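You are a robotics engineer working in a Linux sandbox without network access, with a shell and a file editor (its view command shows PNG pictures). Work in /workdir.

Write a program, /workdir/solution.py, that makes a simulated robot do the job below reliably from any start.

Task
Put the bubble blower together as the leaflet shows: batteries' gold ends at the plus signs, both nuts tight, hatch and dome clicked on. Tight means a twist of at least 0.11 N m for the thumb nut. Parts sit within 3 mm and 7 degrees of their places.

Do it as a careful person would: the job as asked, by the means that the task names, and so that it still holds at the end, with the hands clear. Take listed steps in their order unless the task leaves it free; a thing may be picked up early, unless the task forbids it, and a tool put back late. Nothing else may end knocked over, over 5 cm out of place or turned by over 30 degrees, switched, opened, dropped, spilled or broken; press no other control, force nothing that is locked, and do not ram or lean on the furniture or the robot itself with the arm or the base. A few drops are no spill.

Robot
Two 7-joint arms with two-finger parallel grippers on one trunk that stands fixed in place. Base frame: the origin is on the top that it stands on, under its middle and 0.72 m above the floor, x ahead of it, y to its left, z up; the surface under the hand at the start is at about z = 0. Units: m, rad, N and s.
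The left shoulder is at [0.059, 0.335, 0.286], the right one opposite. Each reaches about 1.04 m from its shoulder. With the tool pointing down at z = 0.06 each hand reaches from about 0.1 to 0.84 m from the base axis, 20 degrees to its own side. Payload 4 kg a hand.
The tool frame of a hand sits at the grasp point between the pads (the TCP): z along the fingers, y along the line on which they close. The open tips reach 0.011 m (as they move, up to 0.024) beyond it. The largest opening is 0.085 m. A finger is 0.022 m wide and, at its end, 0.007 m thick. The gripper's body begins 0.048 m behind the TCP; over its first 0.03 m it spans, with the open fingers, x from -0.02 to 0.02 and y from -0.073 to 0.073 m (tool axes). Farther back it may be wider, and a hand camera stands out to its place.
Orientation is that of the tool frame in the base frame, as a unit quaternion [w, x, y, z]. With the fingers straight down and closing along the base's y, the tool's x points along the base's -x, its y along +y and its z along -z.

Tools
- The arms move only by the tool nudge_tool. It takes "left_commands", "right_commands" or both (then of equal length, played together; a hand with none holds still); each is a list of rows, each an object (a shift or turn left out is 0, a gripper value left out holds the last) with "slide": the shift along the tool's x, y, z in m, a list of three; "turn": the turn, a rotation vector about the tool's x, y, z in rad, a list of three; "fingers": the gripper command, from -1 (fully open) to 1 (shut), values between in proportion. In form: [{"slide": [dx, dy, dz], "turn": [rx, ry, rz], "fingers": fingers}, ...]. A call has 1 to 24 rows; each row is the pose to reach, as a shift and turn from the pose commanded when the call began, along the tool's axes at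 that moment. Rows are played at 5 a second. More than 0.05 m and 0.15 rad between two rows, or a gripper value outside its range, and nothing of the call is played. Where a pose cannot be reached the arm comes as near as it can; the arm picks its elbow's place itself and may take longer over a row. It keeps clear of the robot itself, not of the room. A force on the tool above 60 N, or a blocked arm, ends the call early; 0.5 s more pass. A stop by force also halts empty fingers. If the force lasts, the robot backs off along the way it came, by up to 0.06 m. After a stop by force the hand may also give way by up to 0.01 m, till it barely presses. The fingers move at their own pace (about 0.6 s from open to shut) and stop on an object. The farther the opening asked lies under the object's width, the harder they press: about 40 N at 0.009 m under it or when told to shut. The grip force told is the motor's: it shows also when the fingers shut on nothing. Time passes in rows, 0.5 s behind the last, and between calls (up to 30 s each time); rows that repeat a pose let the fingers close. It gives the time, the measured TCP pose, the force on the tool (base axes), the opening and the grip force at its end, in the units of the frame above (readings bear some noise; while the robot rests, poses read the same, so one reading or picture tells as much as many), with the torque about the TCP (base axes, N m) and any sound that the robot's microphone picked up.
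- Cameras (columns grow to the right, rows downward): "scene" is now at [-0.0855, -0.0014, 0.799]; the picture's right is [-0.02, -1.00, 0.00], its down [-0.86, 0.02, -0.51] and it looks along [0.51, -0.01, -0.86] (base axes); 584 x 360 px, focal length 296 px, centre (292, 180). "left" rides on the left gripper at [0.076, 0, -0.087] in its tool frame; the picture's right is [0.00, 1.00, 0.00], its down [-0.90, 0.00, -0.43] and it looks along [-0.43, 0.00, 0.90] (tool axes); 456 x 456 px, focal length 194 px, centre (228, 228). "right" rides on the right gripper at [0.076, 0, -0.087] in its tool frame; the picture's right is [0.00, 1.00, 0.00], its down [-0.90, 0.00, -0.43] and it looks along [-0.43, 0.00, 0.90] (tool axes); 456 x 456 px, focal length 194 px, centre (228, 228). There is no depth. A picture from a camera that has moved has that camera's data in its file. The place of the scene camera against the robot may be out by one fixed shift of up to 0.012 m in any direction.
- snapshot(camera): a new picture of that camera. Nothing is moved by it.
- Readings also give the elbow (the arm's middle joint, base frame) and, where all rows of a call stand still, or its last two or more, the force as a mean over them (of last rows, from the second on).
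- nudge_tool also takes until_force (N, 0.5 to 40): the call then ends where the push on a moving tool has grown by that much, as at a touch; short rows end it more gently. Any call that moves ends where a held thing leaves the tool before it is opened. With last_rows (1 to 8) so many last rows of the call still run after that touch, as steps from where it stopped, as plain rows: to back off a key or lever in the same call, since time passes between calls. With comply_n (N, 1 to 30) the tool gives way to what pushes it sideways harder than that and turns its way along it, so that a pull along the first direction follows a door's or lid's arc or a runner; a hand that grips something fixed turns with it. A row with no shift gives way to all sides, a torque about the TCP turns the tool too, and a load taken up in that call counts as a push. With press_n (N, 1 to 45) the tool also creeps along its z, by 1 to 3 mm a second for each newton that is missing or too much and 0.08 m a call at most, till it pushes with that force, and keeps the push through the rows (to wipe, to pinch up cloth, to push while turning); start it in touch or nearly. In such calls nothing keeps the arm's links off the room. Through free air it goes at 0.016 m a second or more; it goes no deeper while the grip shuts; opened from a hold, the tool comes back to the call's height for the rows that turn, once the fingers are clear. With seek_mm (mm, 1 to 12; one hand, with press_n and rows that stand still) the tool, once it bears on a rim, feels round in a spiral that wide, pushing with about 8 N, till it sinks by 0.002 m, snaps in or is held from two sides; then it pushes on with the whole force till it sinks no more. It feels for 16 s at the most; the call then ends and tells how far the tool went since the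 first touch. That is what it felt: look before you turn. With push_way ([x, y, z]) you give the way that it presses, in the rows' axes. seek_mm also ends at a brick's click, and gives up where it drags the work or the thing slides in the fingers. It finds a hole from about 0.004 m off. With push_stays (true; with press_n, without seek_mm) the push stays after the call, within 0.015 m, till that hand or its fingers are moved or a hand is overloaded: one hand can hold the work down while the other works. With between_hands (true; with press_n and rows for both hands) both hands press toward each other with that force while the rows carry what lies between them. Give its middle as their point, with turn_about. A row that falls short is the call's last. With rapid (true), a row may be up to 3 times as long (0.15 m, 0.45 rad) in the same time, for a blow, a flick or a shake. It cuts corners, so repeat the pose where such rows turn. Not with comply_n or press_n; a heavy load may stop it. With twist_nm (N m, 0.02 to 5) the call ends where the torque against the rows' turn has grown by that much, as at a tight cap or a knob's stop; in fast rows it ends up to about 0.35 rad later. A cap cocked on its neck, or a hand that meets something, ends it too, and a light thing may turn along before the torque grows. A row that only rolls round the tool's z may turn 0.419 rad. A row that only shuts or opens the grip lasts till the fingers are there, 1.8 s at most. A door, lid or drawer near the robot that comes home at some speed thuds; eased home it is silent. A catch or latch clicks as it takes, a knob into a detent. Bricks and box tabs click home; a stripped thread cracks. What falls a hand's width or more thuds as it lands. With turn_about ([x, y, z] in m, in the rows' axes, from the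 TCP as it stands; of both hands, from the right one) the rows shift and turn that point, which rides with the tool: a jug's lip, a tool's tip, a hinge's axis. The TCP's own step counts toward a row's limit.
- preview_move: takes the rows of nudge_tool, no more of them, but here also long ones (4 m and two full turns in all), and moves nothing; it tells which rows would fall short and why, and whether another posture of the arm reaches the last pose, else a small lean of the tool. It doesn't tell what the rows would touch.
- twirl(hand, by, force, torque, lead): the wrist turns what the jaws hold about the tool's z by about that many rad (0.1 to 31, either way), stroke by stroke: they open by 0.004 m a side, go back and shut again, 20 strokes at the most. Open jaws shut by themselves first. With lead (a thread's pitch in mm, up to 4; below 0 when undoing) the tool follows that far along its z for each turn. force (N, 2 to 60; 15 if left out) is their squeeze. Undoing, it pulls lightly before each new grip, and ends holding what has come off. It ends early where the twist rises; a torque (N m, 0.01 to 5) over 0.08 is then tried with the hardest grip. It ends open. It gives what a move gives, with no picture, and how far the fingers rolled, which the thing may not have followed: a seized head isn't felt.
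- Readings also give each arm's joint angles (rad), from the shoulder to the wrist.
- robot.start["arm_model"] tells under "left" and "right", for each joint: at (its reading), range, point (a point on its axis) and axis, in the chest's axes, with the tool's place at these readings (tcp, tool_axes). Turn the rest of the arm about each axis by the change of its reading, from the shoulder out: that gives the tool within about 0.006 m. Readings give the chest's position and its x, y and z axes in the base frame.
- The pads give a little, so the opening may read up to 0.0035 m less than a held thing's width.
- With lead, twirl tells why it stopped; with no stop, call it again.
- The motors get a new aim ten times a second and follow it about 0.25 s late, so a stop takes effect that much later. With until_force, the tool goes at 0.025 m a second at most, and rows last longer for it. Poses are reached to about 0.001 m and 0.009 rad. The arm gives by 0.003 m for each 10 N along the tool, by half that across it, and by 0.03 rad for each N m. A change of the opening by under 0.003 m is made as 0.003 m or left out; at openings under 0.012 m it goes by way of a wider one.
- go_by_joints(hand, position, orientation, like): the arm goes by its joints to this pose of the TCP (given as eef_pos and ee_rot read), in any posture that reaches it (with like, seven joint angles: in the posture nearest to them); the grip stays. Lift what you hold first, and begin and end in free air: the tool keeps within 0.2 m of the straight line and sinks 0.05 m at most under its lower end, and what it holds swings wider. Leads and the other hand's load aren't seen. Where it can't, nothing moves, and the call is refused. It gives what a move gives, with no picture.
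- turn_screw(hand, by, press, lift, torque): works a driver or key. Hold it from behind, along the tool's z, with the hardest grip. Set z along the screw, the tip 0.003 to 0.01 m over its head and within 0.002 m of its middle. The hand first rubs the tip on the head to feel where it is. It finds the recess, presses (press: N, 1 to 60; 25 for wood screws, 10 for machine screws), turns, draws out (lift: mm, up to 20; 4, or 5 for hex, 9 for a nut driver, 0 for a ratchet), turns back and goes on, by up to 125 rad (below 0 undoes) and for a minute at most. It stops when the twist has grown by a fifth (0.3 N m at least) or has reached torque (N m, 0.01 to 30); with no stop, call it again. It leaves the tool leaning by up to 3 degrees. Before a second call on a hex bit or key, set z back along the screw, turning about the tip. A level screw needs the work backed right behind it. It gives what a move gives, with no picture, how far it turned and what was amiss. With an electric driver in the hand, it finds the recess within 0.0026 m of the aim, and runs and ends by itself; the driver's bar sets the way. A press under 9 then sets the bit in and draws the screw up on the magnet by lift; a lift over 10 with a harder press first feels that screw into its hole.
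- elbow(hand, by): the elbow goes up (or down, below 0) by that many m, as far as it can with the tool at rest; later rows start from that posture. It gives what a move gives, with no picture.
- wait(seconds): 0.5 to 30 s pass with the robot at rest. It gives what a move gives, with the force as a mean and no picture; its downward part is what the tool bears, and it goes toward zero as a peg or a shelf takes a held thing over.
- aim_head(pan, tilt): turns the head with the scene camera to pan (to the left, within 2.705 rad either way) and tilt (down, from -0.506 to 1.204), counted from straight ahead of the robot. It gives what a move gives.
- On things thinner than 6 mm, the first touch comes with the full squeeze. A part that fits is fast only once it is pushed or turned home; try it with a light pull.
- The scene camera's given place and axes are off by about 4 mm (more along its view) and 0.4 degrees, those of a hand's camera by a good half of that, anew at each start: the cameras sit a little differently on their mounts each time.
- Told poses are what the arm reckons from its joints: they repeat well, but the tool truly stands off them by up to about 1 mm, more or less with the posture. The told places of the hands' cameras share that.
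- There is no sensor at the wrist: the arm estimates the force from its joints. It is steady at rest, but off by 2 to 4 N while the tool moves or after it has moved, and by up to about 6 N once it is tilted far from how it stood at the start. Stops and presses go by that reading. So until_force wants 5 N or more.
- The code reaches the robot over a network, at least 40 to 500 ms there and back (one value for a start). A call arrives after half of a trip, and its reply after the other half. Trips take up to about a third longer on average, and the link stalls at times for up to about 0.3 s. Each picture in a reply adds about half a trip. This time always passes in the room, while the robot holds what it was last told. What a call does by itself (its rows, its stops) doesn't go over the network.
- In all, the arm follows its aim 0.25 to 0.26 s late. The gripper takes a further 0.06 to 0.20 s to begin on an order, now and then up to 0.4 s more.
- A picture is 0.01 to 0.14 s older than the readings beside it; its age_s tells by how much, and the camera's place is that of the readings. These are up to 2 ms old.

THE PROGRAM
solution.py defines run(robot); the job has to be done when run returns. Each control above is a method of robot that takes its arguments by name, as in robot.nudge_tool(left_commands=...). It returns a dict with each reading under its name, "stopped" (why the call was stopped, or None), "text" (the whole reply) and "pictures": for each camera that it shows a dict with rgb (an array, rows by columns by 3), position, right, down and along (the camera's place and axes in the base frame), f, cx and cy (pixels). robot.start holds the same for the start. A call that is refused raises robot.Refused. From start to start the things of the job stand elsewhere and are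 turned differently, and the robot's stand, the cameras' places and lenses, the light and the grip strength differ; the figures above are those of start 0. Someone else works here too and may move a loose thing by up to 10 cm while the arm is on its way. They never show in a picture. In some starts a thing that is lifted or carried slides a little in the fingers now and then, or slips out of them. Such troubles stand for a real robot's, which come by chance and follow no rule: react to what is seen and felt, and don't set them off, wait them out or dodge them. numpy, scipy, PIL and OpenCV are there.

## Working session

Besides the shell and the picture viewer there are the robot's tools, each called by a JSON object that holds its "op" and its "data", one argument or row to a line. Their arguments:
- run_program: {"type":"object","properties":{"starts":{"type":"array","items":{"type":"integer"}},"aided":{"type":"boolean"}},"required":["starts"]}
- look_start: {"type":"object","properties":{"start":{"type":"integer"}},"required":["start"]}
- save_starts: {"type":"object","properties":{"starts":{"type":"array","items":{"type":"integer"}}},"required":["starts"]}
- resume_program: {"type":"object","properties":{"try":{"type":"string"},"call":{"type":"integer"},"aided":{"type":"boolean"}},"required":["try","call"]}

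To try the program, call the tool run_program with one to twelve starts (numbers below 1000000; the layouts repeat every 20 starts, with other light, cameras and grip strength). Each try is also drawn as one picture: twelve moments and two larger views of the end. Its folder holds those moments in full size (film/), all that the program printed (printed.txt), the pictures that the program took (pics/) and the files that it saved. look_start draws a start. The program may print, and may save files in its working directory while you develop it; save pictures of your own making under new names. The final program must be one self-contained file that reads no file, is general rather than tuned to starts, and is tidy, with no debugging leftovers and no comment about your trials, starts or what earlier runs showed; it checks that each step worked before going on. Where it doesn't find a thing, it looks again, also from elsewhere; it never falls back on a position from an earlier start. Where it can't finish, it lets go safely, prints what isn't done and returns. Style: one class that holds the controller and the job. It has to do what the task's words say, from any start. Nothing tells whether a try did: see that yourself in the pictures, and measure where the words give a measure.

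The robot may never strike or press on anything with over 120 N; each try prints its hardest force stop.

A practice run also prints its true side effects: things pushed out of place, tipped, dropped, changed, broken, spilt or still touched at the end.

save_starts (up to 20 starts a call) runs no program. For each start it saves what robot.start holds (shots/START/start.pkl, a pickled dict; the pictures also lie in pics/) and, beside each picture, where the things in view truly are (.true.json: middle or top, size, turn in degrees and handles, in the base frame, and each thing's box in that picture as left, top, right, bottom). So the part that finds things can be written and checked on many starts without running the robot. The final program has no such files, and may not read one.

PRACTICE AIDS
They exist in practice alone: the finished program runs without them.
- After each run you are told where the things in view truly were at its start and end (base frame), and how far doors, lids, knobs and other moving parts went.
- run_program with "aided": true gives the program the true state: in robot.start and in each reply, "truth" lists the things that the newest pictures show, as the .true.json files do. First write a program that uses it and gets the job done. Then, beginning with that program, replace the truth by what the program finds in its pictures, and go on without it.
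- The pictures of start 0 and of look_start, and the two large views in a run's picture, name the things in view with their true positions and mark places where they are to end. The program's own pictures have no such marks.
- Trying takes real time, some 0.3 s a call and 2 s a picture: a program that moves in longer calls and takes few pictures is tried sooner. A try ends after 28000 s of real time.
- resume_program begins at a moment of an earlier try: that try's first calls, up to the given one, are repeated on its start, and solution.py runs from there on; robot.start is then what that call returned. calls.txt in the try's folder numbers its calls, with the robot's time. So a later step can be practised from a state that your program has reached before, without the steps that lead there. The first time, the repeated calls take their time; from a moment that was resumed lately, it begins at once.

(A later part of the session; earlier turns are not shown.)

```bash
cd /workdir; cat dev/job.py | sed -n 1,420p
```

```text
# ---------------------------------------------------------------- the job

SWEEP = [(0.52, -0.07, 0), (0.68, -0.07, 15), (0.84, -0.05, 32), (0.84, 0.12, 38), (0.67, 0.13, 22), (0.52, 0.15, 8),
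         (0.36, 0.15, 0), (0.19, 0.15, -15), (0.19, -0.07, -22), (0.36, -0.07, -10)]
TURNS = np.array([0, 30, -30, 60, -60, 90, -90, 135, -135, 180]) * DEG
THREAD_PITCH = 0.8
LOBE, STROKE = 60 * DEG, 120 * DEG
SNUG, TIGHT, JUST_TIGHT = 0.08, 0.14, 0.12
MOST_TRIES = 24


def middle_of(thing):
    return apply(thing.pose, thing.mesh.middle)


def overlap(one, other):
    """Whether two things claim the same room."""
    depths = [box_distance(a.mesh.box[None], apply(inverse(a.pose), [middle_of(b)])) for a, b in ((one, other), (other, one))]
    return min(depths) < 2 * MM


class Assembler:
    """Finds the parts of the bubble blower and puts them together as the leaflet shows.

    A thing has a mesh, a pose and the leaflet's step that it fulfils (None while it is loose). The body's step
    is the last one that is sealed inside it.
    """

    def __init__(self, robot):
        self.robot = robot
        chest = frame(robot.start["chest axes"], robot.start["chest position"])
        self.arms = {hand: read_arm(robot.start["arm_model"][hand], chest) for hand in HANDS}
        self.shapes = catalogue()
        self.body = Bag(mesh=self.shapes["body"], pose=np.eye(4), step=-1)
        self.things, self.leads, self.shunned = [], [], []
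        self.hand, self.load, self.heard = None, None, ""
        self.tools, self.mounts, self.trusted = {}, {}, set()
        self.offsets = {hand: (told_pose(robot.start["pictures"][hand]) @ inverse(EYE))[:3, 3] - robot.start[hand + "_eef_pos"]
                        for hand in HANDS}
        self.note(robot.start)

    # ------------------------------------------------------------ moving

    def note(self, reply):
        """Takes in a reply's readings, and notices a load that has slipped out."""
        self.state = reply
        self.heard += str(reply.get("heard") or "")
        for hand in HANDS:
            w, x, y, z = reply[hand + "_ee_rot"]
            axes = Rotation.from_quat([x, y, z, w]).as_matrix().T
            self.tools[hand] = frame(axes, reply[hand + "_eef_pos"] + self.offsets[hand])
        self.carry()
        if self.load and (self.width < self.load.width - 4 * MM or "left the tool" in str(reply["stopped"])):
            self.log("SLIP", self.load.thing.mesh.name, self.say(self.load.thing.pose))  # dev
            self.lose(self.load.thing)
            self.load = None

    def carry(self):
        if self.load:
            self.load.thing.pose = self.tool @ self.load.pose

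    @property
    def tool(self):
        return self.tools[self.hand]

    @property
    def width(self):
        return self.state[self.hand + "_width"]

    def joints(self, hand):
        return np.array(self.state[hand + "_joint angles"])

    def play(self, poses, width=None, **options):
        """Plays poses of the working hand as rows. Tells whether all of them ran and the load, if any, is still held."""
        load = self.load
        fingers = {} if width is None else {"fingers": float(np.clip(1 - 2 * width / WIDEST, -1, 1))}
        for batch in np.array_split(poses, math.ceil(len(poses) / 24)):
            steps = [step_of(inverse(self.tool) @ pose).tolist() for pose in batch]
            rows = [{"slide": step[:3], "turn": step[3:], **fingers} for step in steps]
            self.note(self.robot.nudge_tool(**{self.hand + "_commands": rows}, **options))
            if self.state["stopped"] or self.load is not load:
                self.log("stopped", self.state["stopped"])  # dev
                return False
        return True

    def glide(self, target, step=0.02, **options):
        return self.play(line(self.tool, target, step), **options)

    def set_fingers(self, width):
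        self.play([self.tool], width)

    def obstacles(self, hand, without=None):
        """Points on the things, the mat's rim and the leaflet, and on widened hulls of the trunk and the other arm."""
        skipped = (without, self.load and self.load.thing)
        clouds = [apply(thing.pose, thing.mesh.cloud) for thing in self.things
                  if not any(thing is other for other in skipped)]
        clouds += [tube(np.zeros(3), np.array([0, 0, 0.08]), 0.06), tube(np.zeros(3), np.array([0, 0, 0.8]), 0.045)]
        for name, arm in self.arms.items():
            tool, points, _ = forward(arm, self.joints(name))
            chain = [points[0] * [1, 1, 0], points[1]]
            if name != hand:
                chain += [points[3], points[5], tool[:3, 3]] if name != self.hand else [points[1] + [0, 0, 0.4]]
            clouds += [tube(a, b, 0.07) for a, b in zip(chain, chain[1:])]
        return np.vstack(clouds + [RIM_POINTS, LEAFLET_POINTS])

    def room_at(self, tool, width, points):
        """The clearance of the working hand and of what it holds."""
        room = min(clearance(tool, width, points), self.foot_at(tool, width) - 2 * MAT_TOP)
        if self.load:
            local = apply(inverse(tool @ self.load.pose), points)
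            room = min(room, box_distance(self.load.thing.mesh.box[None], local))
        return room

    def foot_at(self, tool, width):
        """The height of the lowest point of the working hand or of what it holds."""
        foot = lowest(tool, width)
        return min(foot, apply(tool @ self.load.pose, self.load.thing.mesh.corners)[:, 2].min()) if self.load else foot

    def runs(self, poses):
        """Whether the working arm can follow these poses from where it stands."""
        arm, joints = self.arms[self.hand], self.joints(self.hand)
        needed = min(0.03, slack(arm, joints) - 0.02)
        for pose in poses:
            joints, reached = follow(arm, joints, pose)
            if not reached or slack(arm, joints) < needed:
                return False
        return True

    def route(self, target, width):
        """Legs up, across and down that keep the hand and its load clear of everything, or None."""
        points, start = self.obstacles(self.hand), self.tool
        widths = {round(self.width, 3), round(width, 3)}
        step = 0.03 if self.load else 0.048
        long_way = -1 if swing_and_roll(start, target)[1] > 0 else 1
        centre = np.array([0.4, 0.4 * self.arms[self.hand].points[0, 1]])
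        for detour, level in itertools.product((False, True), (0.044, 0.052, 0.062, 0.075, 0.1, 0.15)):
            first, last = [raised(pose, max(0, level - self.foot_at(pose, width))) for pose in (start, target)]
            ends = [first.copy(), last.copy()]
            for pose in ends if detour else []:
                pose[:3, 3] = *centre, max(first[2, 3], last[2, 3])
            for laps in (0, long_way):
                across = line(*ends, step, laps)
                if detour:
                    across = line(first, ends[0], step) + across + line(ends[1], last, step)
                probes = [pose for a, b in zip([first] + across, across) for pose in line(a, b, 0.016)]
                legs = [line(start, first, 0.02) if first[2, 3] > start[2, 3] + 2 * MM else [], across,
                        line(last, target, 0.02) if last[2, 3] > target[2, 3] + 2 * MM else []]
                if self.runs(sum(legs, [])) and all(self.room_at(pose, opening, points) > 7 * MM
                                                    for pose in probes for opening in widths):
                    return legs
        return None

    def straighten(self):
        """Brings a drifted elbow back up. An empty arm that has swung over goes by its joints, high above the table."""
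        hand = self.hand
        with contextlib.suppress(self.robot.Refused):
            self.note(self.robot.elbow(hand=hand, by=0.3))
            swung = abs(self.joints(hand)[2]) > 1.4 or self.joints(hand)[5] < 0
            if swung and not self.load and self.glide(raised(self.tool, 0.36 - self.tool[2, 3]), 0.045):
                self.log("untwist", self.joints(hand).round(2))  # dev
                self.note(self.robot.go_by_joints(hand=hand, position=self.state[hand + "_eef_pos"],
                                                  orientation=self.state[hand + "_ee_rot"],
                                                  like=posture(self.arms[hand], self.tool)[0].tolist()))

    def travel(self, targets, width=None):
        """Takes the working hand to the first of these poses that has a route, setting its fingers on the way.
        Tells whether it got there."""
        load, joints = self.load, self.joints(self.hand)
        targets = list(itertools.islice(targets, 3))
        drifted = abs(joints[2]) > 0.6 and abs(joints[1]) > 0.2 or joints[5] < 0
        for afresh, target in itertools.product((True,) if drifted else (False, True), targets):
            if afresh and target is targets[0]:
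                self.log("elbow", joints.round(2), drifted)  # dev
                self.straighten()
            legs = self.load is load and self.route(target, self.width if width is None else width)
            if legs:
                break
        else:
            self.log("no route", [self.say(target) for target in targets])  # dev
            return False
        up, across, down = legs
        if up and not self.play(up):
            return False
        if self.load and len(across) > 2:
            across = line(self.tool, across[0], 0.016) + across[1:-1] + line(across[-2], across[-1], 0.016)
        if self.play(across + (across[-1:] + down if down else []), width):
            miss = step_of(inverse(self.tool) @ target)
            self.log("MISS", miss.round(3), self.joints(self.hand)) if np.linalg.norm(miss[:3]) > 5 * MM or np.linalg.norm(miss[3:]) > 2 * DEG else None  # dev
            return np.linalg.norm(miss[:3]) < 5 * MM and np.linalg.norm(miss[3:]) < 2 * DEG
        return False

    def park(self):
        side = np.sign(self.arms[self.hand].points[0, 1])
        spots = [shift(0.48, 0.55 * side, 0.36) @ upright(side * yaw * DEG) for yaw in (40, 80, 120)]
        if not any(self.travel(spots[k:], WIDEST) for k in range(3)):
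            raise RuntimeError(f"the {self.hand} hand cannot get out of the way")

    def use(self, hand):
        """Makes this the working hand, with the other one out of the way."""
        if hand != self.hand:
            self.hand = HANDS[1 - HANDS.index(hand)]
            self.park()
            self.hand = hand

    # ------------------------------------------------------------ looking

    def look(self):
        """A view from the working hand. The camera's told place gives the tool's pose more finely than the readings
        do, so these are offset to agree with it."""
        reply = self.robot.snapshot(camera=self.hand)
        view = make_view(reply["pictures"][self.hand], self.mounts.get(self.hand, np.eye(4)))
        view.tool = view.told @ inverse(EYE)
        self.log("offset", (self.offsets[self.hand] * 1e3).round(1), ((view.tool - self.tool)[:3, 3] * 1e3).round(1))  # dev
        self.offsets[self.hand] += 0.4 * (view.tool - self.tool)[:3, 3]
        self.tools[self.hand] = view.tool
        view.screens = [(gripper_mesh(self.width), view.tool), (FIXTURES, np.eye(4))]
        self.carry()
        self.seen(view, reply)  # dev
        return view

    def look_from(self, targets):
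        """A list with the view from the first of these poses that the hand gets to; empty if there is none."""
        return [self.look()] if self.travel(targets, None if self.load else WIDEST) else []

    def aims(self, place, point):
        """Poses of the tool that put its camera at a place, with a point in the free part of the picture."""
        points = self.obstacles(self.hand)
        for turn, tilt in sorted(itertools.product(TURNS, np.array([0, 15, -15, 30, 45]) * DEG),
                                 key=lambda option: abs(option[0]) + 3 * abs(option[1])):
            pose = upright(yaw_of(self.tool @ DOWN) + turn, tilt)
            pose = shift(*(place - apply(pose, EYE[:3, 3]))) @ pose
            right, down, along = apply(inverse(pose @ EYE), point)
            if abs(right) < 0.75 * along and -0.85 * along < down < 0 and self.strain(self.hand, pose, WIDEST, points, 0.01):
                yield pose

    def circle(self, point, count=4, height=0.165):
        """Views of a point from several sides, the first from well round from where the camera is."""
        views, camera = [], apply(self.tool, EYE[:3, 3])
        for x, y in ring(0.08, 4, phase=math.atan2(*(camera - point)[1::-1]) + 135 * DEG):
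            if len(views) < count:
                views += self.look_from(self.aims(point + [x, y, height], point))
        return views

    def tours(self):
        """Sets of views in which to search: the whole bench from above, then each part of it from all sides."""
        yield sum((self.look_from([viewpoint(np.array([x, y, 0.0]), 0.27, 0, tilt * DEG)]) for x, y, tilt in SWEEP), [])
        if self.things:
            yield self.circle(middle_of(self.body))
        for x, y in itertools.product((0.2, 0.42, 0.64, 0.84), (-0.08, 0.2)):
            yield self.circle(np.array([x, y, 0.02]), height=0.2)

    def around(self, point, radius, without=None):
        """The things near a ball, which may hide what is in it or stand behind that."""
        return [(thing.mesh, thing.pose) for thing in self.things if thing is not without
                and np.linalg.norm((middle_of(thing) - point)[:2]) < radius + thing.mesh.radius + 0.03]

    def others(self, thing):
        return self.around(middle_of(thing), thing.mesh.radius, thing)

    # ------------------------------------------------------------ keeping track of the body

    def place_body(self, pose):
        moved, self.body.pose = pose @ inverse(self.body.pose), pose
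        for thing in self.things:
            if thing.step is not None and thing is not self.body:
                thing.pose = moved @ thing.pose

    def refit_body(self, views, sigmas=spread(3, 1, 0.2, 1.5), rounds=COARSE, moved=np.eye(4)):
        pose, share = fit(views, self.body.mesh, moved @ self.body.pose, sigmas, self.others(self.body), rounds)
        self.show("body", views, self.body.mesh, pose, self.others(self.body), share, self.say(inverse(self.body.pose) @ pose))  # dev
        if share > 0.55:
            self.place_body(pose)
        return share > 0.55

    def find_body(self, tours):
        """Finds the body in the first set of views that shows it, and gives that set."""
        for views in tours:
            for view in views:
                explain(view, [(thing.mesh, thing.pose) for thing in self.things if thing.step is None])
            find = max(locate_shell(views, self.body.mesh, [MAT_TOP]), key=lambda find: find.share, default=None)
            self.log("find body", find and (self.say(find.pose), round(find.share, 2)))  # dev
            if find and find.share > 0.5:
                self.place_body(rested(find.mesh, find.pose))
                return views
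        raise RuntimeError("the body is nowhere to be seen")

    def refind_body(self, views):
        self.find_body(itertools.chain([views], map(self.circle, [middle_of(self.body)]), self.tours()))

    def calibrate(self):
        """Looks at the body from several sides to find how the working hand's camera sits on its mount."""
        body, arm = self.body, self.arms[self.hand]
        for needed in (0.64, 0.6, 0.55):
            views, point = [], middle_of(body)
            outward = math.atan2(*(point - arm.points[0])[1::-1])
            for turn, tilt, aside in ((30, 20, 0.07), (45, 15, -0.07), (185, -5, 0.07), (200, -12, -0.07)):
                target = viewpoint(point, 0.2, outward + np.sign(arm.points[0, 1]) * turn * DEG, tilt * DEG)
                target = shift(*(0.05 * target[:3, 0] * [-1, -1, 0])) @ target @ shift(y=aside)
                for _ in range(6):
                    if posture(arm, target)[1] < 0.1:
                        target = shift(*(0.025 * unit((arm.points[0] - point) * [1, 1, 0]))) @ target
                views += self.look_from([target])
            views += self.circle(point, 4 - len(views))
            pose, mount, share = fit_mount(views, body.mesh, raised(body.pose, MAT_TOP - body.pose[2, 3]), self.others(body))
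            self.log("mount", self.hand, len(views), self.say(mount), round(share, 2))  # dev
            self.show("cal", views, body.mesh, pose, self.others(body))  # dev
            if len(views) > 1 and share > needed:
                self.mounts[self.hand] = mount
                self.trusted.add(self.hand)
                return self.place_body(pose)
            self.refind_body(views)
        raise RuntimeError("the body does not show clearly")

    # ------------------------------------------------------------ keeping track of the parts

    def steps_left(self):
        done = [thing.step for thing in self.things]
        return [step for step in range(self.body.step + 1, len(LEAFLET)) if step not in done]

    def loose(self, name):
        """The loose things of a kind, the one nearest to the body first."""
        return sorted((thing for thing in self.things if thing.mesh.name == name and thing.step is None),
                      key=lambda thing: np.linalg.norm(middle_of(thing) - middle_of(self.body)))

    def missing(self):
        """The kinds of which more are needed than are known."""
        names = [LEAFLET[step][0] for step in self.steps_left()]
        return [name for name in self.shapes if names.count(name) > len(self.loose(name))]

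    def lose(self, thing):
        """Forgets a thing, but for a lead to where it was."""
        self.things = [other for other in self.things if other is not thing]
        self.leads.append(np.r_[middle_of(thing)[:2], 0.012 + 0.3 * thing.mesh.radius])

    def sits(self, thing, step, slop=2.6 * MM):
        """Whether a thing is in the place of one of the leaflet's steps."""
        (name, place), mesh = LEAFLET[step], thing.mesh
        offset = righted(mesh, inverse(self.body.pose @ place) @ thing.pose)
        twist = wrap(yaw_of(offset), 2 * math.pi / mesh.seats) if mesh.seats < 3 else 0
        return (name == mesh.name and np.linalg.norm(apply(offset, mesh.middle) - mesh.middle) < slop
                and max(tilt_of(offset), abs(twist)) < 5.5 * DEG)

    def file(self, thing, pose):
        """Notes a thing's measured pose, and the step that it fulfils by lying there."""
        thing.pose = pose
        thing.step = next((step for step in range(COVER_STEP + 1) if self.sits(thing, step)), None)
        if thing.step is None:
            thing.pose = rested(thing.mesh, pose)

    def confirm(self, thing, views):
        """Measures a thing anew if the views show its place well. Loses it if it is not there."""
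        mesh, others = thing.mesh, self.others(thing)
        views = best_views(views, middle_of(thing), min(mesh.radius, 0.04), 3, 0.6)
        if len(views) > 1 and paint_share(views, mesh, thing.pose, others)[0] > 400:
            pose, share = fit(views, mesh, thing.pose, spread(1.5, 1.5, 2, 5), others, COARSE if thing.step is None else FINE)
            self.show("confirm", views, mesh, pose, others, share, paint_share(views, mesh, pose, others)[1], self.say(inverse(thing.pose) @ pose))  # dev
            if share > 0.48 and paint_share(views, mesh, pose, others)[1] > 0.25:
                self.file(thing, pose)
            else:
                self.log("NOT CONFIRMED", mesh.name)  # dev
                self.lose(thing)

    def discover(self, views, names):
        """Looks in the views for things of these kinds, lying in any way."""
        known = [] if names == ["cover"] else [(thing.mesh, thing.pose) for thing in self.things]
        relief, finds = relief_of(known), []
        for view in views:
            explain(view, known)
        for mesh in map(self.shapes.get, names):
            if mesh.name == "cover":
                finds += locate_shell(views, mesh, (MAT_TOP, 0.02, 0.04))
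            else:
                for spot in likely_spots(views, mesh, relief, 5):
                    finds += locate(views, mesh, spot, relief, self.around(spot, mesh.radius))
        for find in sorted(finds, key=lambda find: -find.score):
            taken = any(overlap(find, thing) for thing in self.things if max(thing.mesh.radius, find.mesh.radius) < 0.1)
            if find.share > 0.52 and find.score > 25 and find.mesh.name in self.missing() and not taken:
                self.file(find, find.pose)
                self.things.append(find)
                self.found(find, finds, views)  # dev

    def take_stock(self, views):
        """Checks the known things against the views, and looks in them for those that are missing."""
        if not views:
            return
        if "cover" in self.missing():
            self.discover(views, ["cover"])
        body = self.body
        near = best_views(views, middle_of(body), 0.04, 3, 0.6)
        if paint_share(near, body.mesh, body.pose, self.others(body))[0] > 12000 and not self.refit_body(near):
            self.refind_body(views)
        for thing in self.things:
            if thing is not body and (thing.step is None or thing.step < COVER_STEP):
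                self.confirm(thing, views)
        for grey in (False, True):
            names = [name for name in self.missing() if name != "cover" and is_grey(self.shapes[name].paints[0]) == grey]
            if names:
                self.discover(views, names)
        if not self.missing():
            self.leads = []

    def seek(self):
        """Looks for the missing things where they were last known, and then everywhere."""
        leads, self.leads = self.leads, []
        self.glide(raised(self.tool, max(0, 0.07 - lowest(self.tool, self.width))))
        for views in itertools.chain(map(self.circle, leads), self.tours()):
            self.take_stock(views)
            if not self.missing():
                return
        name = LEAFLET[self.steps_left()[0]][0]
        if not self.loose(name):
            raise RuntimeError(f"the {name} is nowhere to be seen")

    # ------------------------------------------------------------ choosing grips

    def reach(self, hand, tool):
        """How awkward a pose of the hand is for the arm, and its last joint's angle. None if it is out of reach."""
        joints, free = posture(self.arms[hand], tool)
```

```bash
cd /workdir; cat dev/job.py | sed -n 420,820p
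```

```text
        joints, free = posture(self.arms[hand], tool)
        if free > 0.08 and posture(self.arms[hand], raised(tool, 0.07))[1] > 0.04:
            return Bag(cost=0.12 / free + 2.0 * (hand != self.hand), roll=joints[6])
        return None

    def strain(self, hand, tool, width, points, needed):
        """Like reach, but nearness to the points counts too. None if there is less room than needed."""
        room = clearance(tool, width, points)
        reach = room >= needed and self.reach(hand, tool)
        return Bag(cost=reach.cost + 4 / (1 + room / MM), roll=reach.roll) if reach else None

    def pick(self, way, mesh, pose, hand, points, reach):
        """A way of holding a thing, with the opening and the cost for a hand to take it so. None if there is no room."""
        tool = pose @ way.hold
        failed = any(np.abs(tool - other).max() < 0.1 and np.abs(tool - other)[:3, 3].max() < 4 * MM for other in self.shunned)
        if failed or not above_ground(tool, way.width) or clearance(way.hold, way.width + 2 * MM, mesh.cloud) < 0:
            return None
        for gap, needed, extra in ((14 * MM, 1.5 * MM, 0), (7 * MM, 1.5 * MM, 1.5), (4 * MM, 0.2 * MM, 5)):
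            room = min(clearance(lifted(tool, by), way.width + gap, points) for by in (0, 0.012))
            if room >= needed and all(clearance(inverse(pose) @ lifted(tool, by), way.width + gap, mesh.cloud) > 0.5 * MM
                                      for by in (0.005, 0.012, 0.02)):
                cost = way.cost + reach.cost + extra + 4 / (1 + room / MM) + 0.2 * abs(reach.roll - self.joints(hand)[6])
                return Bag(**{**vars(way), "hand": hand, "gap": gap, "roll": reach.roll, "cost": cost, "goal": None})
        return None

    def direct(self, thing, pose, place, hand, tilt):
        """The cheapest way for a hand to take the thing from a pose straight into its place, or None."""
        best, mesh, points, ends = None, thing.mesh, self.obstacles(hand, thing), {}
        ways = [(way, self.reach(hand, pose @ way.hold)) for way in holds(mesh, tilt)]
        picks = [self.pick(way, mesh, pose, hand, points, reach) for way, reach in ways if reach]
        for pick in sorted(filter(None, picks), key=lambda pick: pick.cost):
            for turn in range(mesh.seats):
                if best and pick.cost + 0.3 > best.cost:
                    return best
                goal = place @ spin(z=2 * math.pi * turn / mesh.seats)
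                tool = raised(self.body.pose @ goal @ pick.hold, mesh.path[-1, 2])
                key = (tool[:3] / [0.01, 0.01, 0.01, MM]).round().astype(int).tobytes(), pick.width
                if key not in ends:
                    ends[key] = self.strain(hand, tool, pick.width + 4 * MM, points, 0.4 * MM)
                if ends[key]:
                    outward = tool[:3, 0] @ unit(tool[:3, 3] - middle_of(self.body))
                    cost = pick.cost + ends[key].cost + 0.3 * abs(ends[key].roll - pick.roll) + 0.3 * (1 + outward)
                    if not best or cost < best.cost:
                        best = Bag(**{**vars(pick), "cost": cost, "goal": goal})
        return best

    def indirect(self, thing, pose):
        """The cheapest way to pick the thing up from a pose in order to set it down better, or None."""
        best, points = None, {hand: self.obstacles(hand, thing) for hand in HANDS}
        for group, hand in itertools.product(pinches(thing.mesh, pose), HANDS):
            if best and group[0].cost + 1 > best.cost:
                break
            reach = self.reach(hand, pose @ group[0].hold)
            picks = (self.pick(way, thing.mesh, pose, hand, points[hand], reach) for way in (group if reach else []))
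            for pick in itertools.islice(filter(None, picks), 4):
                best = pick if not best or pick.cost < best.cost else best
        return best

    def plan(self, thing, place):
        """A way to take the thing: straight to its place if there is one, else to set it down better. Or None."""
        tilts = (0, 12, -12, 24, -24, 36, -36) if thing.mesh.name in ("battery", "cover") else (0,)
        for tilt in tilts if tilt_of(thing.pose) < 4 * DEG else ():
            ways = [self.direct(thing, thing.pose, place, hand, tilt * DEG) for hand in HANDS]
            if any(ways):
                return min(filter(None, ways), key=lambda way: way.cost)
        return self.indirect(thing, thing.pose)

    def free_spots(self, opening):
        """Poses of the tool that set the held thing down clear of everything, each with the pose in which it stays."""
        thing, hold, points = self.load.thing, inverse(self.load.pose), self.obstacles(self.hand)
        mesh, here, body = thing.mesh, middle_of(thing)[:2], middle_of(self.body)[:2]
        (lean,), (left,), _ = releases(mesh, hold[:3, :3], hold[None, :3, 3], self.width)
        taken = cKDTree(points[points[:, 2] < 0.07, :2])
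        margin = 0.012 if mesh.name == "cover" else 0.045 if left > 0.1 else 0.03
        spots = np.array(list(itertools.product(np.arange(0.22, 0.73, 0.025), np.arange(-0.15, 0.31, 0.025))))
        costs = np.linalg.norm(spots - here, axis=1) + 0.6 * np.linalg.norm(spots - body, axis=1) + 0.15 * ~inside(MAT, spots)
        spots = spots[np.argsort(costs)]
        for spot, turn in itertools.product(spots[taken.query(spots)[0] > margin + 0.4 * mesh.radius], TURNS):
            tool, ground = upright(yaw_of(self.tool @ DOWN) + turn, lean), MAT_TOP * inside(MAT, spot)
            pose = tool @ self.load.pose
            foot = min(lowest(tool, self.width) - 2 * MM, apply(pose, mesh.corners)[:, 2].min())
            tool = shift(*(spot - apply(pose, mesh.middle)[:2]), ground - foot) @ tool
            pose = righted(mesh, settled(mesh, tool @ self.load.pose, ground))
            flat = apply(pose, mesh.corners)[:, :2]
            if (inside(BENCH, flat, 0.015).all() and taken.query(apply(pose, mesh.cloud)[:, :2])[0].min() > margin
                    and above_ground(tool, self.width) and self.strain(self.hand, tool, opening, points, 5 * MM)):
                yield tool, pose

    def helps(self, thing, pose, place):
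        """Whether the thing could go into its place from a pose, or at least be turned more upright."""
        if tilt_of(pose) < 4 * DEG:
            return any(self.direct(thing, pose, place, hand, 0) for hand in HANDS)
        way = self.indirect(thing, pose)
        return way is not None and way.askew < tilt_of(pose) - 10 * DEG

    # ------------------------------------------------------------ taking and putting down

    def take(self, thing, way):
        """Looks closely at the thing and grips it. Tells whether the hand holds it."""
        mesh, opening, others = thing.mesh, way.width + way.gap, self.others(thing)
        doubt = 1 if way.goal is not None else 3
        grasp = thing.pose @ way.hold
        ahead = np.cross(grasp[:3, 1], [0, 0, 1])
        targets = [shift(*(far * ahead + [0, 0, 0.05])) @ grasp for far in (0.06, 0.03, 0.0)]
        if not self.travel([target for target in targets if posture(self.arms[self.hand], target)[1] > 0.05], opening):
            self.shunned.append(grasp)
            return False
        views = [self.look()]
        pose, share = fit(views, mesh, thing.pose, spread(3, 1, 0.7 * doubt, 5), others, COARSE)
        self.show("look", views, mesh, pose, others, share)  # dev
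        if share < 0.48:
            return False
        grasp = pose @ way.hold
        above = lifted(grasp, apply(pose, mesh.corners)[:, 2].max() + 8 * MM - lowest(grasp, opening))
        if self.glide(above, 0.03) and self.glide(grasp, 0.005, until_force=12):
            views.append(self.look())
            pose, share = fit(views, mesh, pose, spread(1, 0.7, 0.5 * doubt, 2), others)
            self.show("near", views, mesh, pose, others, share)  # dev
            self.set_fingers(0.0)
            view = self.look()
            held = inverse(view.tool) @ pose
            guess = view.tool @ shift(y=-apply(held, way.centre)[1]) @ held
            pose, share = fit([view], mesh, guess, doubt * spread(0.8, 0.1, 0.3, 2), others)
            self.show("held", [view], mesh, pose, others, share)  # dev
            self.log("width", self.width, way.width, self.state[self.hand + "_grasp_force"], "in hand", self.say(inverse(view.tool) @ pose @ way.hold))  # dev
            if abs(self.width - way.width) < 1.5 * MM * doubt and share > 0.45 - 0.05 * doubt:
                thing.pose = pose
                self.load = Bag(thing=thing, pose=inverse(view.tool) @ pose, width=self.width, opening=way.width + 4 * MM)
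                return True
            self.set_fingers(opening)
        self.shunned.append(grasp)
        self.glide(above)
        return False

    def check_load(self, view):
        """Measures the held part anew. Tells whether it still sits in the fingers as it was taken."""
        thing = self.load.thing
        pose, share = fit([view], thing.mesh, thing.pose, spread(0.8, 0.1, 0.5, 2), self.others(thing))
        moved = apart(view, thing.mesh, pose, thing.pose)
        self.show("load", [view], thing.mesh, pose, self.others(thing), share, round(moved, 2))  # dev
        if share < 0.4 or moved > 1.2 or abs(self.width - self.load.width) > 2 * MM:
            self.log("LOAD SHIFTED")  # dev
            return False
        self.load.pose = inverse(view.tool) @ pose
        self.carry()
        return True

    def let_go(self, opening):
        self.load = None
        self.set_fingers(opening)
        self.glide(raised(self.tool, 0.045), 0.012)

    def put_down(self, place):
        """Sets the held part on a free spot, if possible one from which it can be taken further."""
        thing, opening = self.load.thing, min(WIDEST, self.width + 0.018)
        spots = list(itertools.islice(self.free_spots(opening), 20))
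        helpful = (spot for spot in spots if self.helps(thing, spot[1], place))
        for tool, _ in itertools.islice(itertools.chain(helpful, spots), 5):
            self.log("spot", self.say(tool), "->", self.say(_))  # dev
            if self.travel([raised(tool, 0.014)]):
                self.glide(raised(tool, -0.5 * MM), 0.002, until_force=6)
                if self.load:
                    self.let_go(opening)
                    self.lose(thing)
            if not self.load:
                return
        raise RuntimeError(f"there is no way to put the {thing.mesh.name} down")

    # ------------------------------------------------------------ putting in

    def overlook(self, goal):
        """Poses from which the body shows beside the held part."""
        tool = raised(self.body.pose @ goal, max(0.056 - goal[2, 3], 0.024)) @ inverse(self.load.pose)
        ahead = -unit(tool[:3, 0] * [1, 1, 0])
        aside = np.cross(ahead, [0, 0, 1])
        options = [0.03 * ahead, 0 * ahead] if self.load.thing.mesh.name != "cover" else [
            far * ahead + side * aside + [0, 0, 0.03] for far in (0.14, 0.1, 0) for side in (0, 0.12, -0.12)]
        return [shift(*option) @ tool for option in options if posture(self.arms[self.hand], shift(*option) @ tool)[1] > 0.05]

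    def approach(self, goal):
        """Brings the held part near its place and measures both. Gives the view from there, or None."""
        for _ in range(2):
            if not self.load or not self.travel(self.overlook(goal)):
                break
            view = self.look()
            if not self.check_load(view):
                break
            if self.refit_body([view]):
                return view
            self.refind_body([view])
        return None

    def insert(self, goal):
        """Lowers the held part into its place. Tells whether it got as far as it goes without being fastened."""
        def tool_at(point, offset=(0, 0)):
            return self.body.pose @ shift(*offset) @ goal @ shift(*point) @ inverse(self.load.pose)

        mesh, views = self.load.thing.mesh, [self.approach(goal)]
        if not views[0]:
            return False
        hover = mesh.path[0] + [0, 0, 2.5 * MM]
        over = raised(tool_at(hover), self.tool[2, 3] - tool_at(hover)[2, 3])
        if not self.play(line(self.tool, over, 0.03) + [over] + line(over, tool_at(hover), 0.012)):
            return False
        for offset in np.array([(0, 0), (0, 0), (0.6, 0), (-0.6, 0), (0, 0.6), (0, -0.6)]) * MM:
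            views.append(self.look())
            if not self.check_load(views[-1]):
                break
            self.refit_body(views, spread(1, 0.5, 0.15, 0.5), FINE)
            poses = [tool_at(point, offset) for point in mesh.path]
            self.heard = ""
            self.play(poses[:1] * 2 + sum((line(a, b, 0.005) for a, b in zip(poses, poses[1:])), []), until_force=7)
            self.log("insert", offset, "tool", ((inverse(poses[-1]) @ self.tool)[:3, 3] * 1000).round(2), self.state[self.hand + "_contact_force"])  # dev
            if self.load and self.tool[2, 3] - poses[-1][2, 3] < mesh.proud + 2.5 * MM:
                return True
            if not self.load or not self.glide(tool_at(hover), 0.005):
                break
            views = []
        else:
            self.trusted.discard(self.hand)
        return False

    def twirl(self, by, torque):
        """Turns the nut between the fingers. Tells whether its twist rose to the torque."""
        self.note(self.robot.twirl(hand=self.hand, by=by, force=15, torque=torque, lead=math.copysign(THREAD_PITCH, by)))
        self.log("twirl", by, torque, self.extra(), self.state["stopped"], self.say(self.tool))  # dev
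        return "rose to the torque" in str(self.state["stopped"])

    def wind_back(self, centre):
        """Rolls the open hand back round a point by whole lobes of the nut, until the wrist has room for a stroke."""
        back = LOBE * round((self.joints(self.hand)[6] + STROKE / 2) / LOBE)
        pose = shift(*centre) @ upright(yaw_of(self.tool @ DOWN))
        self.play([pose @ spin(z=-roll) for roll in np.linspace(0, back, 2 + int(abs(back) / 0.35))])

    def track_body(self):
        """Measures the body anew, which the nut may drag round with it. Gives the angle by which it has turned."""
        view, heading, pivot = self.look(), yaw_of(self.body.pose), shift(*self.tool[:2, 3])
        for turn in np.arange(0, -STROKE, -6 * DEG):
            if self.refit_body([view], spread(3, 0.5, 0.15, 3), moved=pivot @ spin(z=turn) @ inverse(pivot)):
                break
        return abs(wrap(yaw_of(self.body.pose) - heading))

    def run_down(self):
        """Turns the held nut stroke by stroke until it is snug. Tells whether it took the thread."""
        self.load, start, turns = None, self.tool[:3, 3], 0.0
        for _ in range(42):
            risen = self.twirl(STROKE, SNUG)
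            turns += self.state["fingers rolled"] / (2 * math.pi)
            self.wind_back(start - [0, 0, min(turns * THREAD_PITCH * MM, self.shapes["nut"].proud)])
            if self.track_body() > 15 * DEG or risen:
                if turns > 3:
                    return True
                self.twirl(-2 * math.pi * (turns + 0.5), TIGHT)
                break
        return False

    def tighten(self):
        """Tightens the snug nut by short turns, as far as the toy's hold on the mat allows."""
        torque = TIGHT
        for _ in range(4):
            risen, dragged = self.twirl(0.3, torque), self.track_body() > 4 * DEG
            if risen:
                return True
            if dragged and torque == JUST_TIGHT:
                break
            torque = JUST_TIGHT if dragged else torque
        raise RuntimeError("the nut does not get tight")

    def click(self):
        """Pushes the held part home and eases off again. Tells whether it snapped in."""
        for push in (20, 30):
            if self.load and "snap" not in self.heard:
                self.glide(raised(self.tool, -0.02), 0.001, until_force=push)
                self.log("click", self.heard, self.state["stopped"], self.say(self.tool), self.state[self.hand + "_contact_force"])  # dev
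                self.glide(raised(self.tool, max(0.0, self.state[self.hand + "_contact_force"][2] - 3) * GIVE), 0.003)
                self.log("eased", self.say(self.tool), self.state[self.hand + "_contact_force"])  # dev
        return "snap" in self.heard

    def install(self, step):
        """One attempt to bring a part nearer to being in its place. What goes wrong leaves the part loose or lost."""
        name, place = LEAFLET[step]
        ways = ((thing, self.plan(thing, place)) for thing in self.loose(name))
        thing, way = next(((thing, way) for thing, way in ways if way), (self.loose(name)[0], None))
        self.log("==", name, way and (way.hand, round(way.cost, 1), "direct" if way.goal is not None else f"PINCH to {way.askew / DEG:.0f}", way.gap, self.say(thing.pose @ way.hold)))  # dev
        if way:
            self.use(way.hand)
            if way.hand not in self.trusted:
                self.calibrate()
        else:
            self.shunned = []
        if not way or not self.take(thing, way):
            return self.lose(thing)
        if way.goal is None or not self.insert(way.goal):
            return self.put_down(place) if self.load else None
        opening = self.load.opening
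        fast = self.run_down() and self.tighten() if name == "nut" else step > COVER_STEP and self.click()
        self.let_go(max(opening, self.width))
        thing.pose, thing.step = self.body.pose @ way.goal, step
        self.log("placed", name, fast, self.truth(name))  # dev
        if not fast:
            self.verify(thing)

    def verify(self, thing):
        """Looks from two sides whether a part that was let go is in its place."""
        step, views = thing.step, [self.look()] + self.circle(middle_of(thing), 1)
        self.refit_body(views)
        self.confirm(thing, views)
        self.log("verified", thing.mesh.name, thing.step, self.truth(thing.mesh.name))  # dev
        if step > COVER_STEP:
            thing.step = step if thing.mesh.name != "nut" and self.sits(thing, step, 1.2 * MM) else None

    def trigger_offset(self):
        """How far the trigger's end lies to the side of its place, or None if it does not show."""
        mesh, place = self.shapes["trigger"], dict(LEAFLET)["trigger"]
        point = apply(self.body.pose @ place, TRIGGER_END)
        views = self.look_from(self.aims(point + self.body.pose[:3, :3] @ [0.02, -0.02, 0.16], point))
        if not views or not self.refit_body(views):
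            self.refind_body(views)
            return None
        place = self.body.pose @ place
        pose, share = fit(views, mesh, place, spread(2, 1, 3, 5), self.around(point, mesh.radius), COARSE)
        self.show("trigger", views, mesh, pose, self.around(point, mesh.radius), share, apply(inverse(place) @ pose, TRIGGER_END).round(4), self.truth("trigger"))  # dev
        return apply(inverse(place) @ pose, TRIGGER_END)[0] if share > 0.5 else None

    def stroke_trigger(self, offset, depth):
        """Sets the shut fingertips on the trigger's end and draws it sideways by that offset to its place."""
        place = self.body.pose @ dict(LEAFLET)["trigger"] @ shift(*TRIGGER_END) @ shift(x=5 * MM, z=tip_of(0) - depth)
        ends = [place @ upright(yaw) for yaw in (0, math.pi)]
        ends = sorted((end for end in ends if self.reach(self.hand, end)), key=lambda end: abs(self.reach(self.hand, end).roll))
        for end in ends:
            start = shift(*(offset * place[:3, 0])) @ end
            if self.travel([raised(start, 0.04)], 0.0):
                if self.glide(raised(start, 5 * MM), 0.012) and self.glide(start, 0.002, until_force=10):
                    self.log("stroke", self.state[self.hand + "_contact_force"])  # dev
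                    self.glide(end, 0.001)
                self.glide(raised(self.tool, 0.045), 0.012)
                return

    def centre_trigger(self):
        """The trigger swings freely on its pin while the toy is worked on. Brings it back to the middle of its slot."""
        for depth in np.array([1.2, 1.5, 2, 2.5, 3]) * MM:
            offset = self.trigger_offset()
            if offset is not None and abs(offset) < 2 * MM:
                return
            if offset is not None:
                self.stroke_trigger(offset, depth)
        raise RuntimeError("the trigger does not sit straight")

    # ------------------------------------------------------------ the whole job

    def assemble(self):
        tries, reviewed = [0] * len(LEAFLET), False
        while self.steps_left():
            step = self.steps_left()[0]
            name = LEAFLET[step][0]
            self.checkpoint(step)  # dev
            tries[step] += 1
            if tries[step] > MOST_TRIES:
                raise RuntimeError(f"the {name} does not go into its place")
            if step > COVER_STEP > self.body.step:
                self.body.mesh, self.body.step = self.shapes["closed toy"], COVER_STEP
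                self.things = [thing for thing in self.things if thing.step is None or thing is self.body]
            if self.leads or not self.loose(name):
                self.seek()
            elif step == COVER_STEP and not reviewed:
                self.take_stock(self.circle(middle_of(self.body)))
                reviewed = True
            else:
                self.install(step)
                reviewed = False

    def work(self):
        self.use("right")
        views = self.find_body(self.tours())
        self.things.append(self.body)
        self.discover(views, ["cover"])
        self.calibrate()
        for view in views:
            view.camera = view.told @ self.mounts[self.hand]
        self.take_stock(views)
        self.assemble()
        self.centre_trigger()

    def withdraw(self):
        """Lowers whatever the hand still holds until it touches, lets go, and moves the hand clear."""
        if self.load:
            self.glide(raised(self.tool, -self.foot_at(self.tool, self.width)), 0.004, until_force=6)
            self.let_go(self.width + 0.01)
        self.park()

    def run(self):
        troubles = []
        for stage in (self.work, self.withdraw):
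            try:
                stage()
            except Exception as trouble:
                self.trace()  # dev
                troubles.append(str(trouble))
        left = [f"{LEAFLET[step][0]} (step {step + 1})" for step in self.steps_left()]
        print("Not done: " + "; ".join(troubles + left) if troubles else "The bubble blower is put together.")
```

```bash
cd /workdir; cat dev/arm.py dev/grips.py dev/off.py dev/lg.sh
```

```text
# ---------------------------------------------------------------- the arms and their grippers

HANDS = ("left", "right")
DOWN = np.diag([-1.0, 1.0, -1.0, 1.0])
EYE = shift(0.076, 0, -0.087) @ spin(y=-25.4 * DEG) @ spin(z=90 * DEG)  # a hand camera's told pose on its tool
WIDEST = 0.085
GIVE = 0.3 * MM  # how far the arm yields along the tool for each newton
LEAFLET_POINTS = np.array([(x, -0.205 - 0.5 * z, z) for x in np.arange(0.3, 0.77, 0.015) for z in np.arange(0, 0.29, 0.015)])
RIM_POINTS = np.vstack([np.linspace((*a, MAT_TOP), (*b, MAT_TOP), 250)
                        for a in MAT for b in ((MAT[0, 0], MAT[1, 1]), (MAT[1, 0], MAT[0, 1]))])


def upright(yaw, tilt=0.0):
    """The tool pointing down with its camera looking along yaw, and leaning that way by tilt."""
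    return spin(z=yaw) @ spin(y=-tilt) @ DOWN


def viewpoint(point, distance, yaw, tilt):
    """The tool's pose that puts a point in the free upper part of its camera's picture."""
    pose = upright(yaw, tilt)
    return shift(*(point - apply(pose @ EYE, distance * unit(np.array([0, -0.35, 1]))))) @ pose


def lifted(tool, by):
    """The tool raised in the plane of its pads."""
    way = [0, 0, 1] - tool[2, 1] * tool[:3, 1]
    return shift(*(by * way / way[2])) @ tool


def read_arm(model, chest):
    return Bag(rest=np.array(model["at"]), limits=np.array(model["range"]), points=apply(chest, model["point"]),
               axes=unit(np.array(model["axis"]) @ chest[:3, :3].T),
               tool=chest @ frame(model["tool_axes"], model["tcp"]))


def forward(arm, joints):
    """The tool's pose, and a point and the direction of each joint's axis."""
    pose, points, axes = np.eye(4), [], []
    for point, axis, angle in zip(arm.points, arm.axes, joints - arm.rest):
        points.append(pose[:3, :3] @ point + pose[:3, 3])
        axes.append(pose[:3, :3] @ axis)
        turn = spin(*(axis * angle))
        turn[:3, 3] = point - turn[:3, :3] @ point
        pose = pose @ turn
    return pose @ arm.tool, np.array(points), np.array(axes)


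def follow(arm, joints, target, rounds=12):
    """The nearest joint angles that bring the tool to the target, and whether they do."""
    for _ in range(rounds):
        pose, points, axes = forward(arm, joints)
        error = np.r_[target[:3, 3] - pose[:3, 3], 0.3 * cv2.Rodrigues(target[:3, :3] @ pose[:3, :3].T)[0].ravel()]
        if np.linalg.norm(error) < MM:
            return joints, True
        jacobian = np.vstack([np.cross(axes, pose[:3, 3] - points).T, 0.3 * axes.T])
        step = jacobian.T @ np.linalg.solve(jacobian @ jacobian.T + 2e-4 * np.eye(6), error)
        joints = joints + step * min(1, 0.5 / np.abs(step).max())
    return joints, False


def slack(arm, joints):
    """How far (rad) the joints are from their limits, elbow and wrist from straight, and the links from things."""
    points = forward(arm, joints)[1]
    links = np.linspace(points[[1, 3]], points[[3, 5]], 7).reshape(-1, 3)
    room = min(np.linalg.norm(links[:, None] - LEAFLET_POINTS[::3], axis=2).min(), links[:, 2].min())
    return min(*(joints - arm.limits[:, 0]), *(arm.limits[:, 1] - joints), joints[3] - 0.2, joints[5] - 0.08,
               10 * (room - 0.09))


def posture(arm, target):
    """The elbow-up joint angles for a pose of the tool, and their slack (below zero if out of reach)."""
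    wrist = apply(target @ inverse(arm.tool), arm.points[5]) - arm.points[1]
    if np.linalg.norm(wrist) > np.linalg.norm(np.diff(arm.points[[1, 3, 5]], axis=0), axis=1).sum():
        return arm.rest, -1.0
    joints = np.array([0, 0.5, 0, 1.6, 0, 1.0, 0])
    joints[0] = math.atan2(wrist[1], wrist[0]) * arm.axes[0, 2]
    pose, _, axes = forward(arm, joints)
    joints[6] = swing_and_roll(pose, target)[1] * np.sign(axes[6] @ pose[:3, 2])
    joints, reached = follow(arm, joints, target)
    joints[6] = wrap(joints[6])
    return joints, slack(arm, joints) if reached else -1.0


def swing_and_roll(start, end):
    """The turn from one pose to another, as a swing of the tool's z and a roll about it."""
    axis = np.cross(start[:3, 2], end[:3, 2])
    swing = unit(axis) * math.atan2(np.linalg.norm(axis), start[:3, 2] @ end[:3, 2])
    return swing, yaw_of(inverse(spin(*swing) @ start) @ end)


def line(start, end, step=0.045, laps=0):
    """Evenly spaced poses from start to end. Laps add whole turns to the roll."""
    swing, roll = swing_and_roll(start, end)
    roll += 2 * math.pi * laps
    way = end[:3, 3] - start[:3, 3]
    count = math.ceil(max(np.linalg.norm(way) / step, math.hypot(np.linalg.norm(swing), roll) / 0.135, 1))
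    poses = []
    for share in np.arange(1, count + 1) / count:
        poses.append(spin(*(share * swing)) @ start @ spin(z=share * roll))
        poses[-1][:3, 3] = start[:3, 3] + share * way
    return poses


def tip_of(width):
    """How far the fingertips reach beyond the TCP at an opening."""
    return math.sqrt(0.0575 ** 2 - (width / 2 - 0.0057) ** 2) - 0.033


def gripper_boxes(width):
    """Boxes (low and high corner, tool's frame) round one half of the hand; the other half mirrors them."""
    half, tip = width / 2 / MM, tip_of(width) / MM
    return MM * np.array([
        [(-11, half, tip - 38), (11, half + 8, tip)], [(-7.5, half, tip - 38), (7.5, half + 13.5, tip - 6)],
        [(-15, half - 1, tip - 60), (15, half + 18, tip - 36)], [(-15, half, -50), (15, half + 36, tip - 42)],
        [(-20, 0, -100), (20, 73, -48)], [(-54, 0, -125), (40, 40, -82)], [(40, 0, -130), (102, 18, -82)],
        [(-46, 0, -172), (88, 52, -125)], [(-48, 0, -360), (48, 48, -172)]])


def box_distance(boxes, points):
    """The least distance from the points to the boxes (0.03 at most), below zero if one lies inside."""
    near = points[((points > boxes[:, 0].min(0) - 0.03) & (points < boxes[:, 1].max(0) + 0.03)).all(1), None]
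    beyond = np.maximum(boxes[:, 0] - near, near - boxes[:, 1])
    return (np.linalg.norm(np.maximum(beyond, 0), axis=2) + np.minimum(beyond.max(2), 0)).min(initial=0.03)


def clearance(tool, width, points):
    local = apply(inverse(tool), points)
    local[:, 1] = np.abs(local[:, 1])
    boxes = gripper_boxes(width)
    return min(box_distance(boxes[:2], local), box_distance(boxes[2:5], local), box_distance(boxes[5:], local))


def lowest(tool, width):
    """The height of the hand's lowest point."""
    boxes = gripper_boxes(width)
    up = tool[2, :3] * [1, -np.sign(tool[2, 1]), 1]
    return tool[2, 3] + (boxes * up).min(1).sum(1).min()


def above_ground(tool, width):
    """Whether the fingers, and with more to spare the rest of the hand, are clear of the mat and the table."""
    boxes = gripper_boxes(width)
    corners = np.stack([boxes[:, ends, range(3)] for ends in itertools.product((0, 1), repeat=3)], 1)
    corners = apply(tool, np.hstack([corners, corners * [1, -1, 1]]))
    heights = (corners[..., 2] - MAT_TOP * inside(MAT, corners, -1.5 * MM)).min(1)
    return heights[:2].min() > 1.4 * MM and heights[2:].min() > 5 * MM


def tube(start, end, radius):
    """Points on a cylinder round a line."""
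    length = np.linalg.norm(end - start)
    axes = np.linalg.svd((end - start)[None])[2]
    middles = np.linspace(start, end, 2 + int(length / 0.025))
    return (middles[:, None] + ring(radius, 14) @ axes[1:]).reshape(-1, 3)


def gripper_mesh(width):
    """What the fingers and their links hide from the hand's own camera."""
    half, tip = width / 2 / MM, tip_of(width) / MM
    links = np.array([(half - 0.5, tip - 38), (8, -70), (8, -100), (75, -100), (75, -60), (half + 34, tip - 41),
                      (half + 14, tip - 37)])
    pad = np.array([(-11, -38), (11, -38), (11, -2), (9, 0), (-9, 0), (-11, -2)]) + [0, tip]
    solids = [block(30, 84, -100, -48, BLACK)]
    for side in (np.eye(4), spin(z=math.pi)):
        solids += [prism(pad, -half - 7.2, -half, SLATE, side @ spin(x=math.pi / 2)),
                   prism(rect(14, 6, 0, half + 10.2), tip - 38, tip - 6, BLACK, side),
                   prism(links, -14, 14, BLACK, side @ frame([(0, 1, 0), (0, 0, 1), (1, 0, 0)], (0, 0, 0)))]
    return build(solids)


# ---------------------------------------------------------------- ways of holding a part

LEANS = np.arange(-60, 46, 3) * DEG


def holds(mesh, tilt):
    """Poses of the tool in a part's frame that grip it for putting in, leaning about the line of closing."""
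    for way in mesh.grips:
        for yaw, height in itertools.product(way.yaws, way.heights):
            corner = -np.sign(tilt) * min(1, abs(tilt) / 0.5) * 7 * MM
            pose = upright(yaw, tilt) @ shift(x=corner, z=4 * MM - tip_of(way.width))
            pose = shift(way.x, way.y, height - lowest(pose, way.width)) @ pose
            yield Bag(hold=pose, width=way.width, centre=np.array([way.x, way.y, height]),
                      cost=abs(tilt) / (12 * DEG) + 0.15 * (height - way.heights[0]) / MM)


def askew(mesh, downs):
    """How far from upright the mesh is (rad) with each of these directions of its own pointing down."""
    if mesh.rolls == 0:
        return np.arcsin(np.minimum(1, np.abs(downs[..., 0])))
    return np.arccos(np.clip(-downs[..., 2] if mesh.rolls == 1 else np.abs(downs[..., 2]), -1, 1))


def releases(mesh, turn, places, width):
    """For a tool with this turn and each of these places on a part: the lean at which to set the part down,
    how askew it then lies, and the cost, which grows with that and with how far it has to tip and drop."""
    downs = np.column_stack([np.sin(LEANS), 0 * LEANS, np.cos(LEANS)]) @ turn.T
    nearness = downs @ mesh.rests.T
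    left = askew(mesh, mesh.rests[nearness.argmax(1)])
    reach = np.array([2 * MM - lowest(upright(0, lean), width) for lean in LEANS])
    drops = np.maximum(0, places @ downs.T + reach - (mesh.corners @ downs.T).max(0))
    costs = 20 * left + np.arccos(np.minimum(1, nearness.max(1))) / (7 * DEG) + drops / (1.5 * MM) + (LEANS / 0.55) ** 2
    return LEANS[costs.argmin(1)], left[costs.argmin(1)], costs.min(1)


def pinches_along(mesh, pose, pinch, turn):
    """The holds with one turn of the tool (the part's frame) whose pads cover enough of a pinch, cheapest first."""
    centre, tip = pinch.patch.mean(0), tip_of(pinch.width)
    patch = (pinch.patch - centre) @ turn
    steps = np.array([(x, 0, z - tip) for x in np.arange(-21, 22, 3) * MM for z in np.arange(-12, 16, 2) * MM])
    under = (np.abs(patch[:, 0] - steps[:, :1]) < 9.5 * MM) & (patch[:, 2] < steps[:, 2:] + tip - 1.5 * MM)
    places, cover = centre + steps @ turn.T, under.sum(1)
    feet = apply(pose, places)[:, 2] + lowest(frame((pose[:3, :3] @ turn).T, (0, 0, 0)), pinch.width)
    usable = (cover >= pinch.least) & (feet > 1.4 * MM)
    places, cover, under = places[usable], cover[usable], under[usable]
    lever = np.linalg.norm(((under @ pinch.patch / cover[:, None] - mesh.middle) @ turn)[:, ::2], axis=1)
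    _, left, costs = releases(mesh, turn, places, pinch.width)
    costs += 4 * np.sqrt(pinch.least / cover) + lever / (6 * MM) + np.linalg.norm(steps[usable] + [0, 0, tip], axis=1) / 0.02
    return [Bag(hold=frame(turn.T, places[k]), width=pinch.width, centre=centre, cost=costs[k], askew=left[k])
            for k in np.argsort(costs)[:30]]


def pinches(mesh, pose):
    """Holds that pick a part up however it lies and set it down more upright, grouped by the turn of the tool."""
    groups = []
    for pinch in mesh.pinches:
        for closing in np.vstack([pinch.ways, -pinch.ways]) @ pose[:3, :3].T:
            down = unit(closing[2] * closing - [0, 0, 1])
            for lean in LEANS[::5] if abs(closing[2]) < 0.6 else []:
                turn = pose[:3, :3].T @ np.column_stack([np.cross(closing, down), closing, down]) @ spin(y=-lean)[:3, :3]
                groups.append(pinches_along(mesh, pose, pinch, turn))
                for way in groups[-1]:
                    way.cost += (lean / 0.55) ** 2 + 6 * abs(closing[2])
    return sorted(filter(None, groups), key=lambda group: group[0].cost)
"""offline access to checkpoints"""
import sys, pickle, os, numpy as np, time
os.chdir('/tmp')
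mods=[m for m in ('geo','shapes','see','find','arm','grips','job') if os.path.exists(f'/workdir/dev/{m}.py')]
QUICK=False;RESUME=None;STOP=99;EXPERIMENT=False
for m in mods+['devhooks']: exec(compile(open(f'/workdir/dev/{m}.py').read(),f'/workdir/dev/{m}.py','exec'))
LOG=sys.stdout
sys.path.insert(0,'/workdir/dev')
from util import bright, crop, sheet
SH=catalogue()
def load(run): return pickle.load(open(f'/workdir/runs/{run}/shots.pkl','rb'))
def job_at(run,call):
    j=Dev.__new__(Dev); j.restore(Bag(n=call),load(run)['checkpoints'][call]); return j
def view_of(s):
    v=make_view(s['picture'], s['mount'] if s['mount'] is not None else np.eye(4)); v.tool=s['tool']; v.screens=[(gripper_mesh(s['width']),s['tool']),(FIXTURES,np.eye(4))]; return v
def tile(v, mesh, pose, others=(), label='', size=380, r=None, at=None, gain=1.4):
    c=project(v, apply(pose,mesh.corners)); mid=(c.min(0)+c.max(0))/2 if at is None else project(v,apply(pose,np.array(at)*MM))
    r=r or min(228,max(30,(c.max(0)-c.min(0)).max()*0.7))
    im=crop(bright(np.clip(v.rgb,0,255),gain),mid,r,size).copy()
    m=edge_marks(v,mesh,pose,others); _,px,_=place_marks(v,m,pose)
    for p in (px-mid)*size/(2*r)+size/2: cv2.circle(im,(int(round(p[0]*4)),int(round(p[1]*4))),4,(255,0,255),-1,cv2.LINE_AA,2)
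    cv2.putText(im,label,(3,14),0,0.45,(255,0,0),1); return im
def getfit(D,n,lab):
    f=[f for f in D['fits'] if f['views'] and f['views'][-1]==n and f['label']==lab][0]
    return view_of(D['shots'][n]), SH[f['name']], f['pose'], [(SH[a],p) for a,p in f['others'] if a]
def truth_of(D, idx=None):
    """union of the truth over shots -> list of (name, entry)"""
    out=[]
    for s in (D['shots'] if idx is None else [D['shots'][i] for i in idx]):
        for t in s['truth'] or []:
            n=[k for k,v in TRUE.items() if v==t['name']]
            if n and not any(m==n[0] and (m not in('nut','battery') or np.linalg.norm(np.subtract(u['centre'],t['centre']))<0.012) for m,u in out): out.append((n[0],t))
    return out
def true_pose(n,t): return shift(*t["centre"][:2], t["foot_top_z"][0]) @ spin(z=t["yaw"] * DEG) @ shift(*-SH[n].middle[:2])
#!/bin/bash
# lg.sh RUN [pattern]
grep -E "${2:-.}" /workdir/runs/$1/log.txt | sed 's/; the commanded pose.*//; s/stopped stopped in/STOP/; s/the force on the tool changed by as much as was asked/force/; s/np.float64//g; s/  */ /g' | cut -c1-${3:-190}
```

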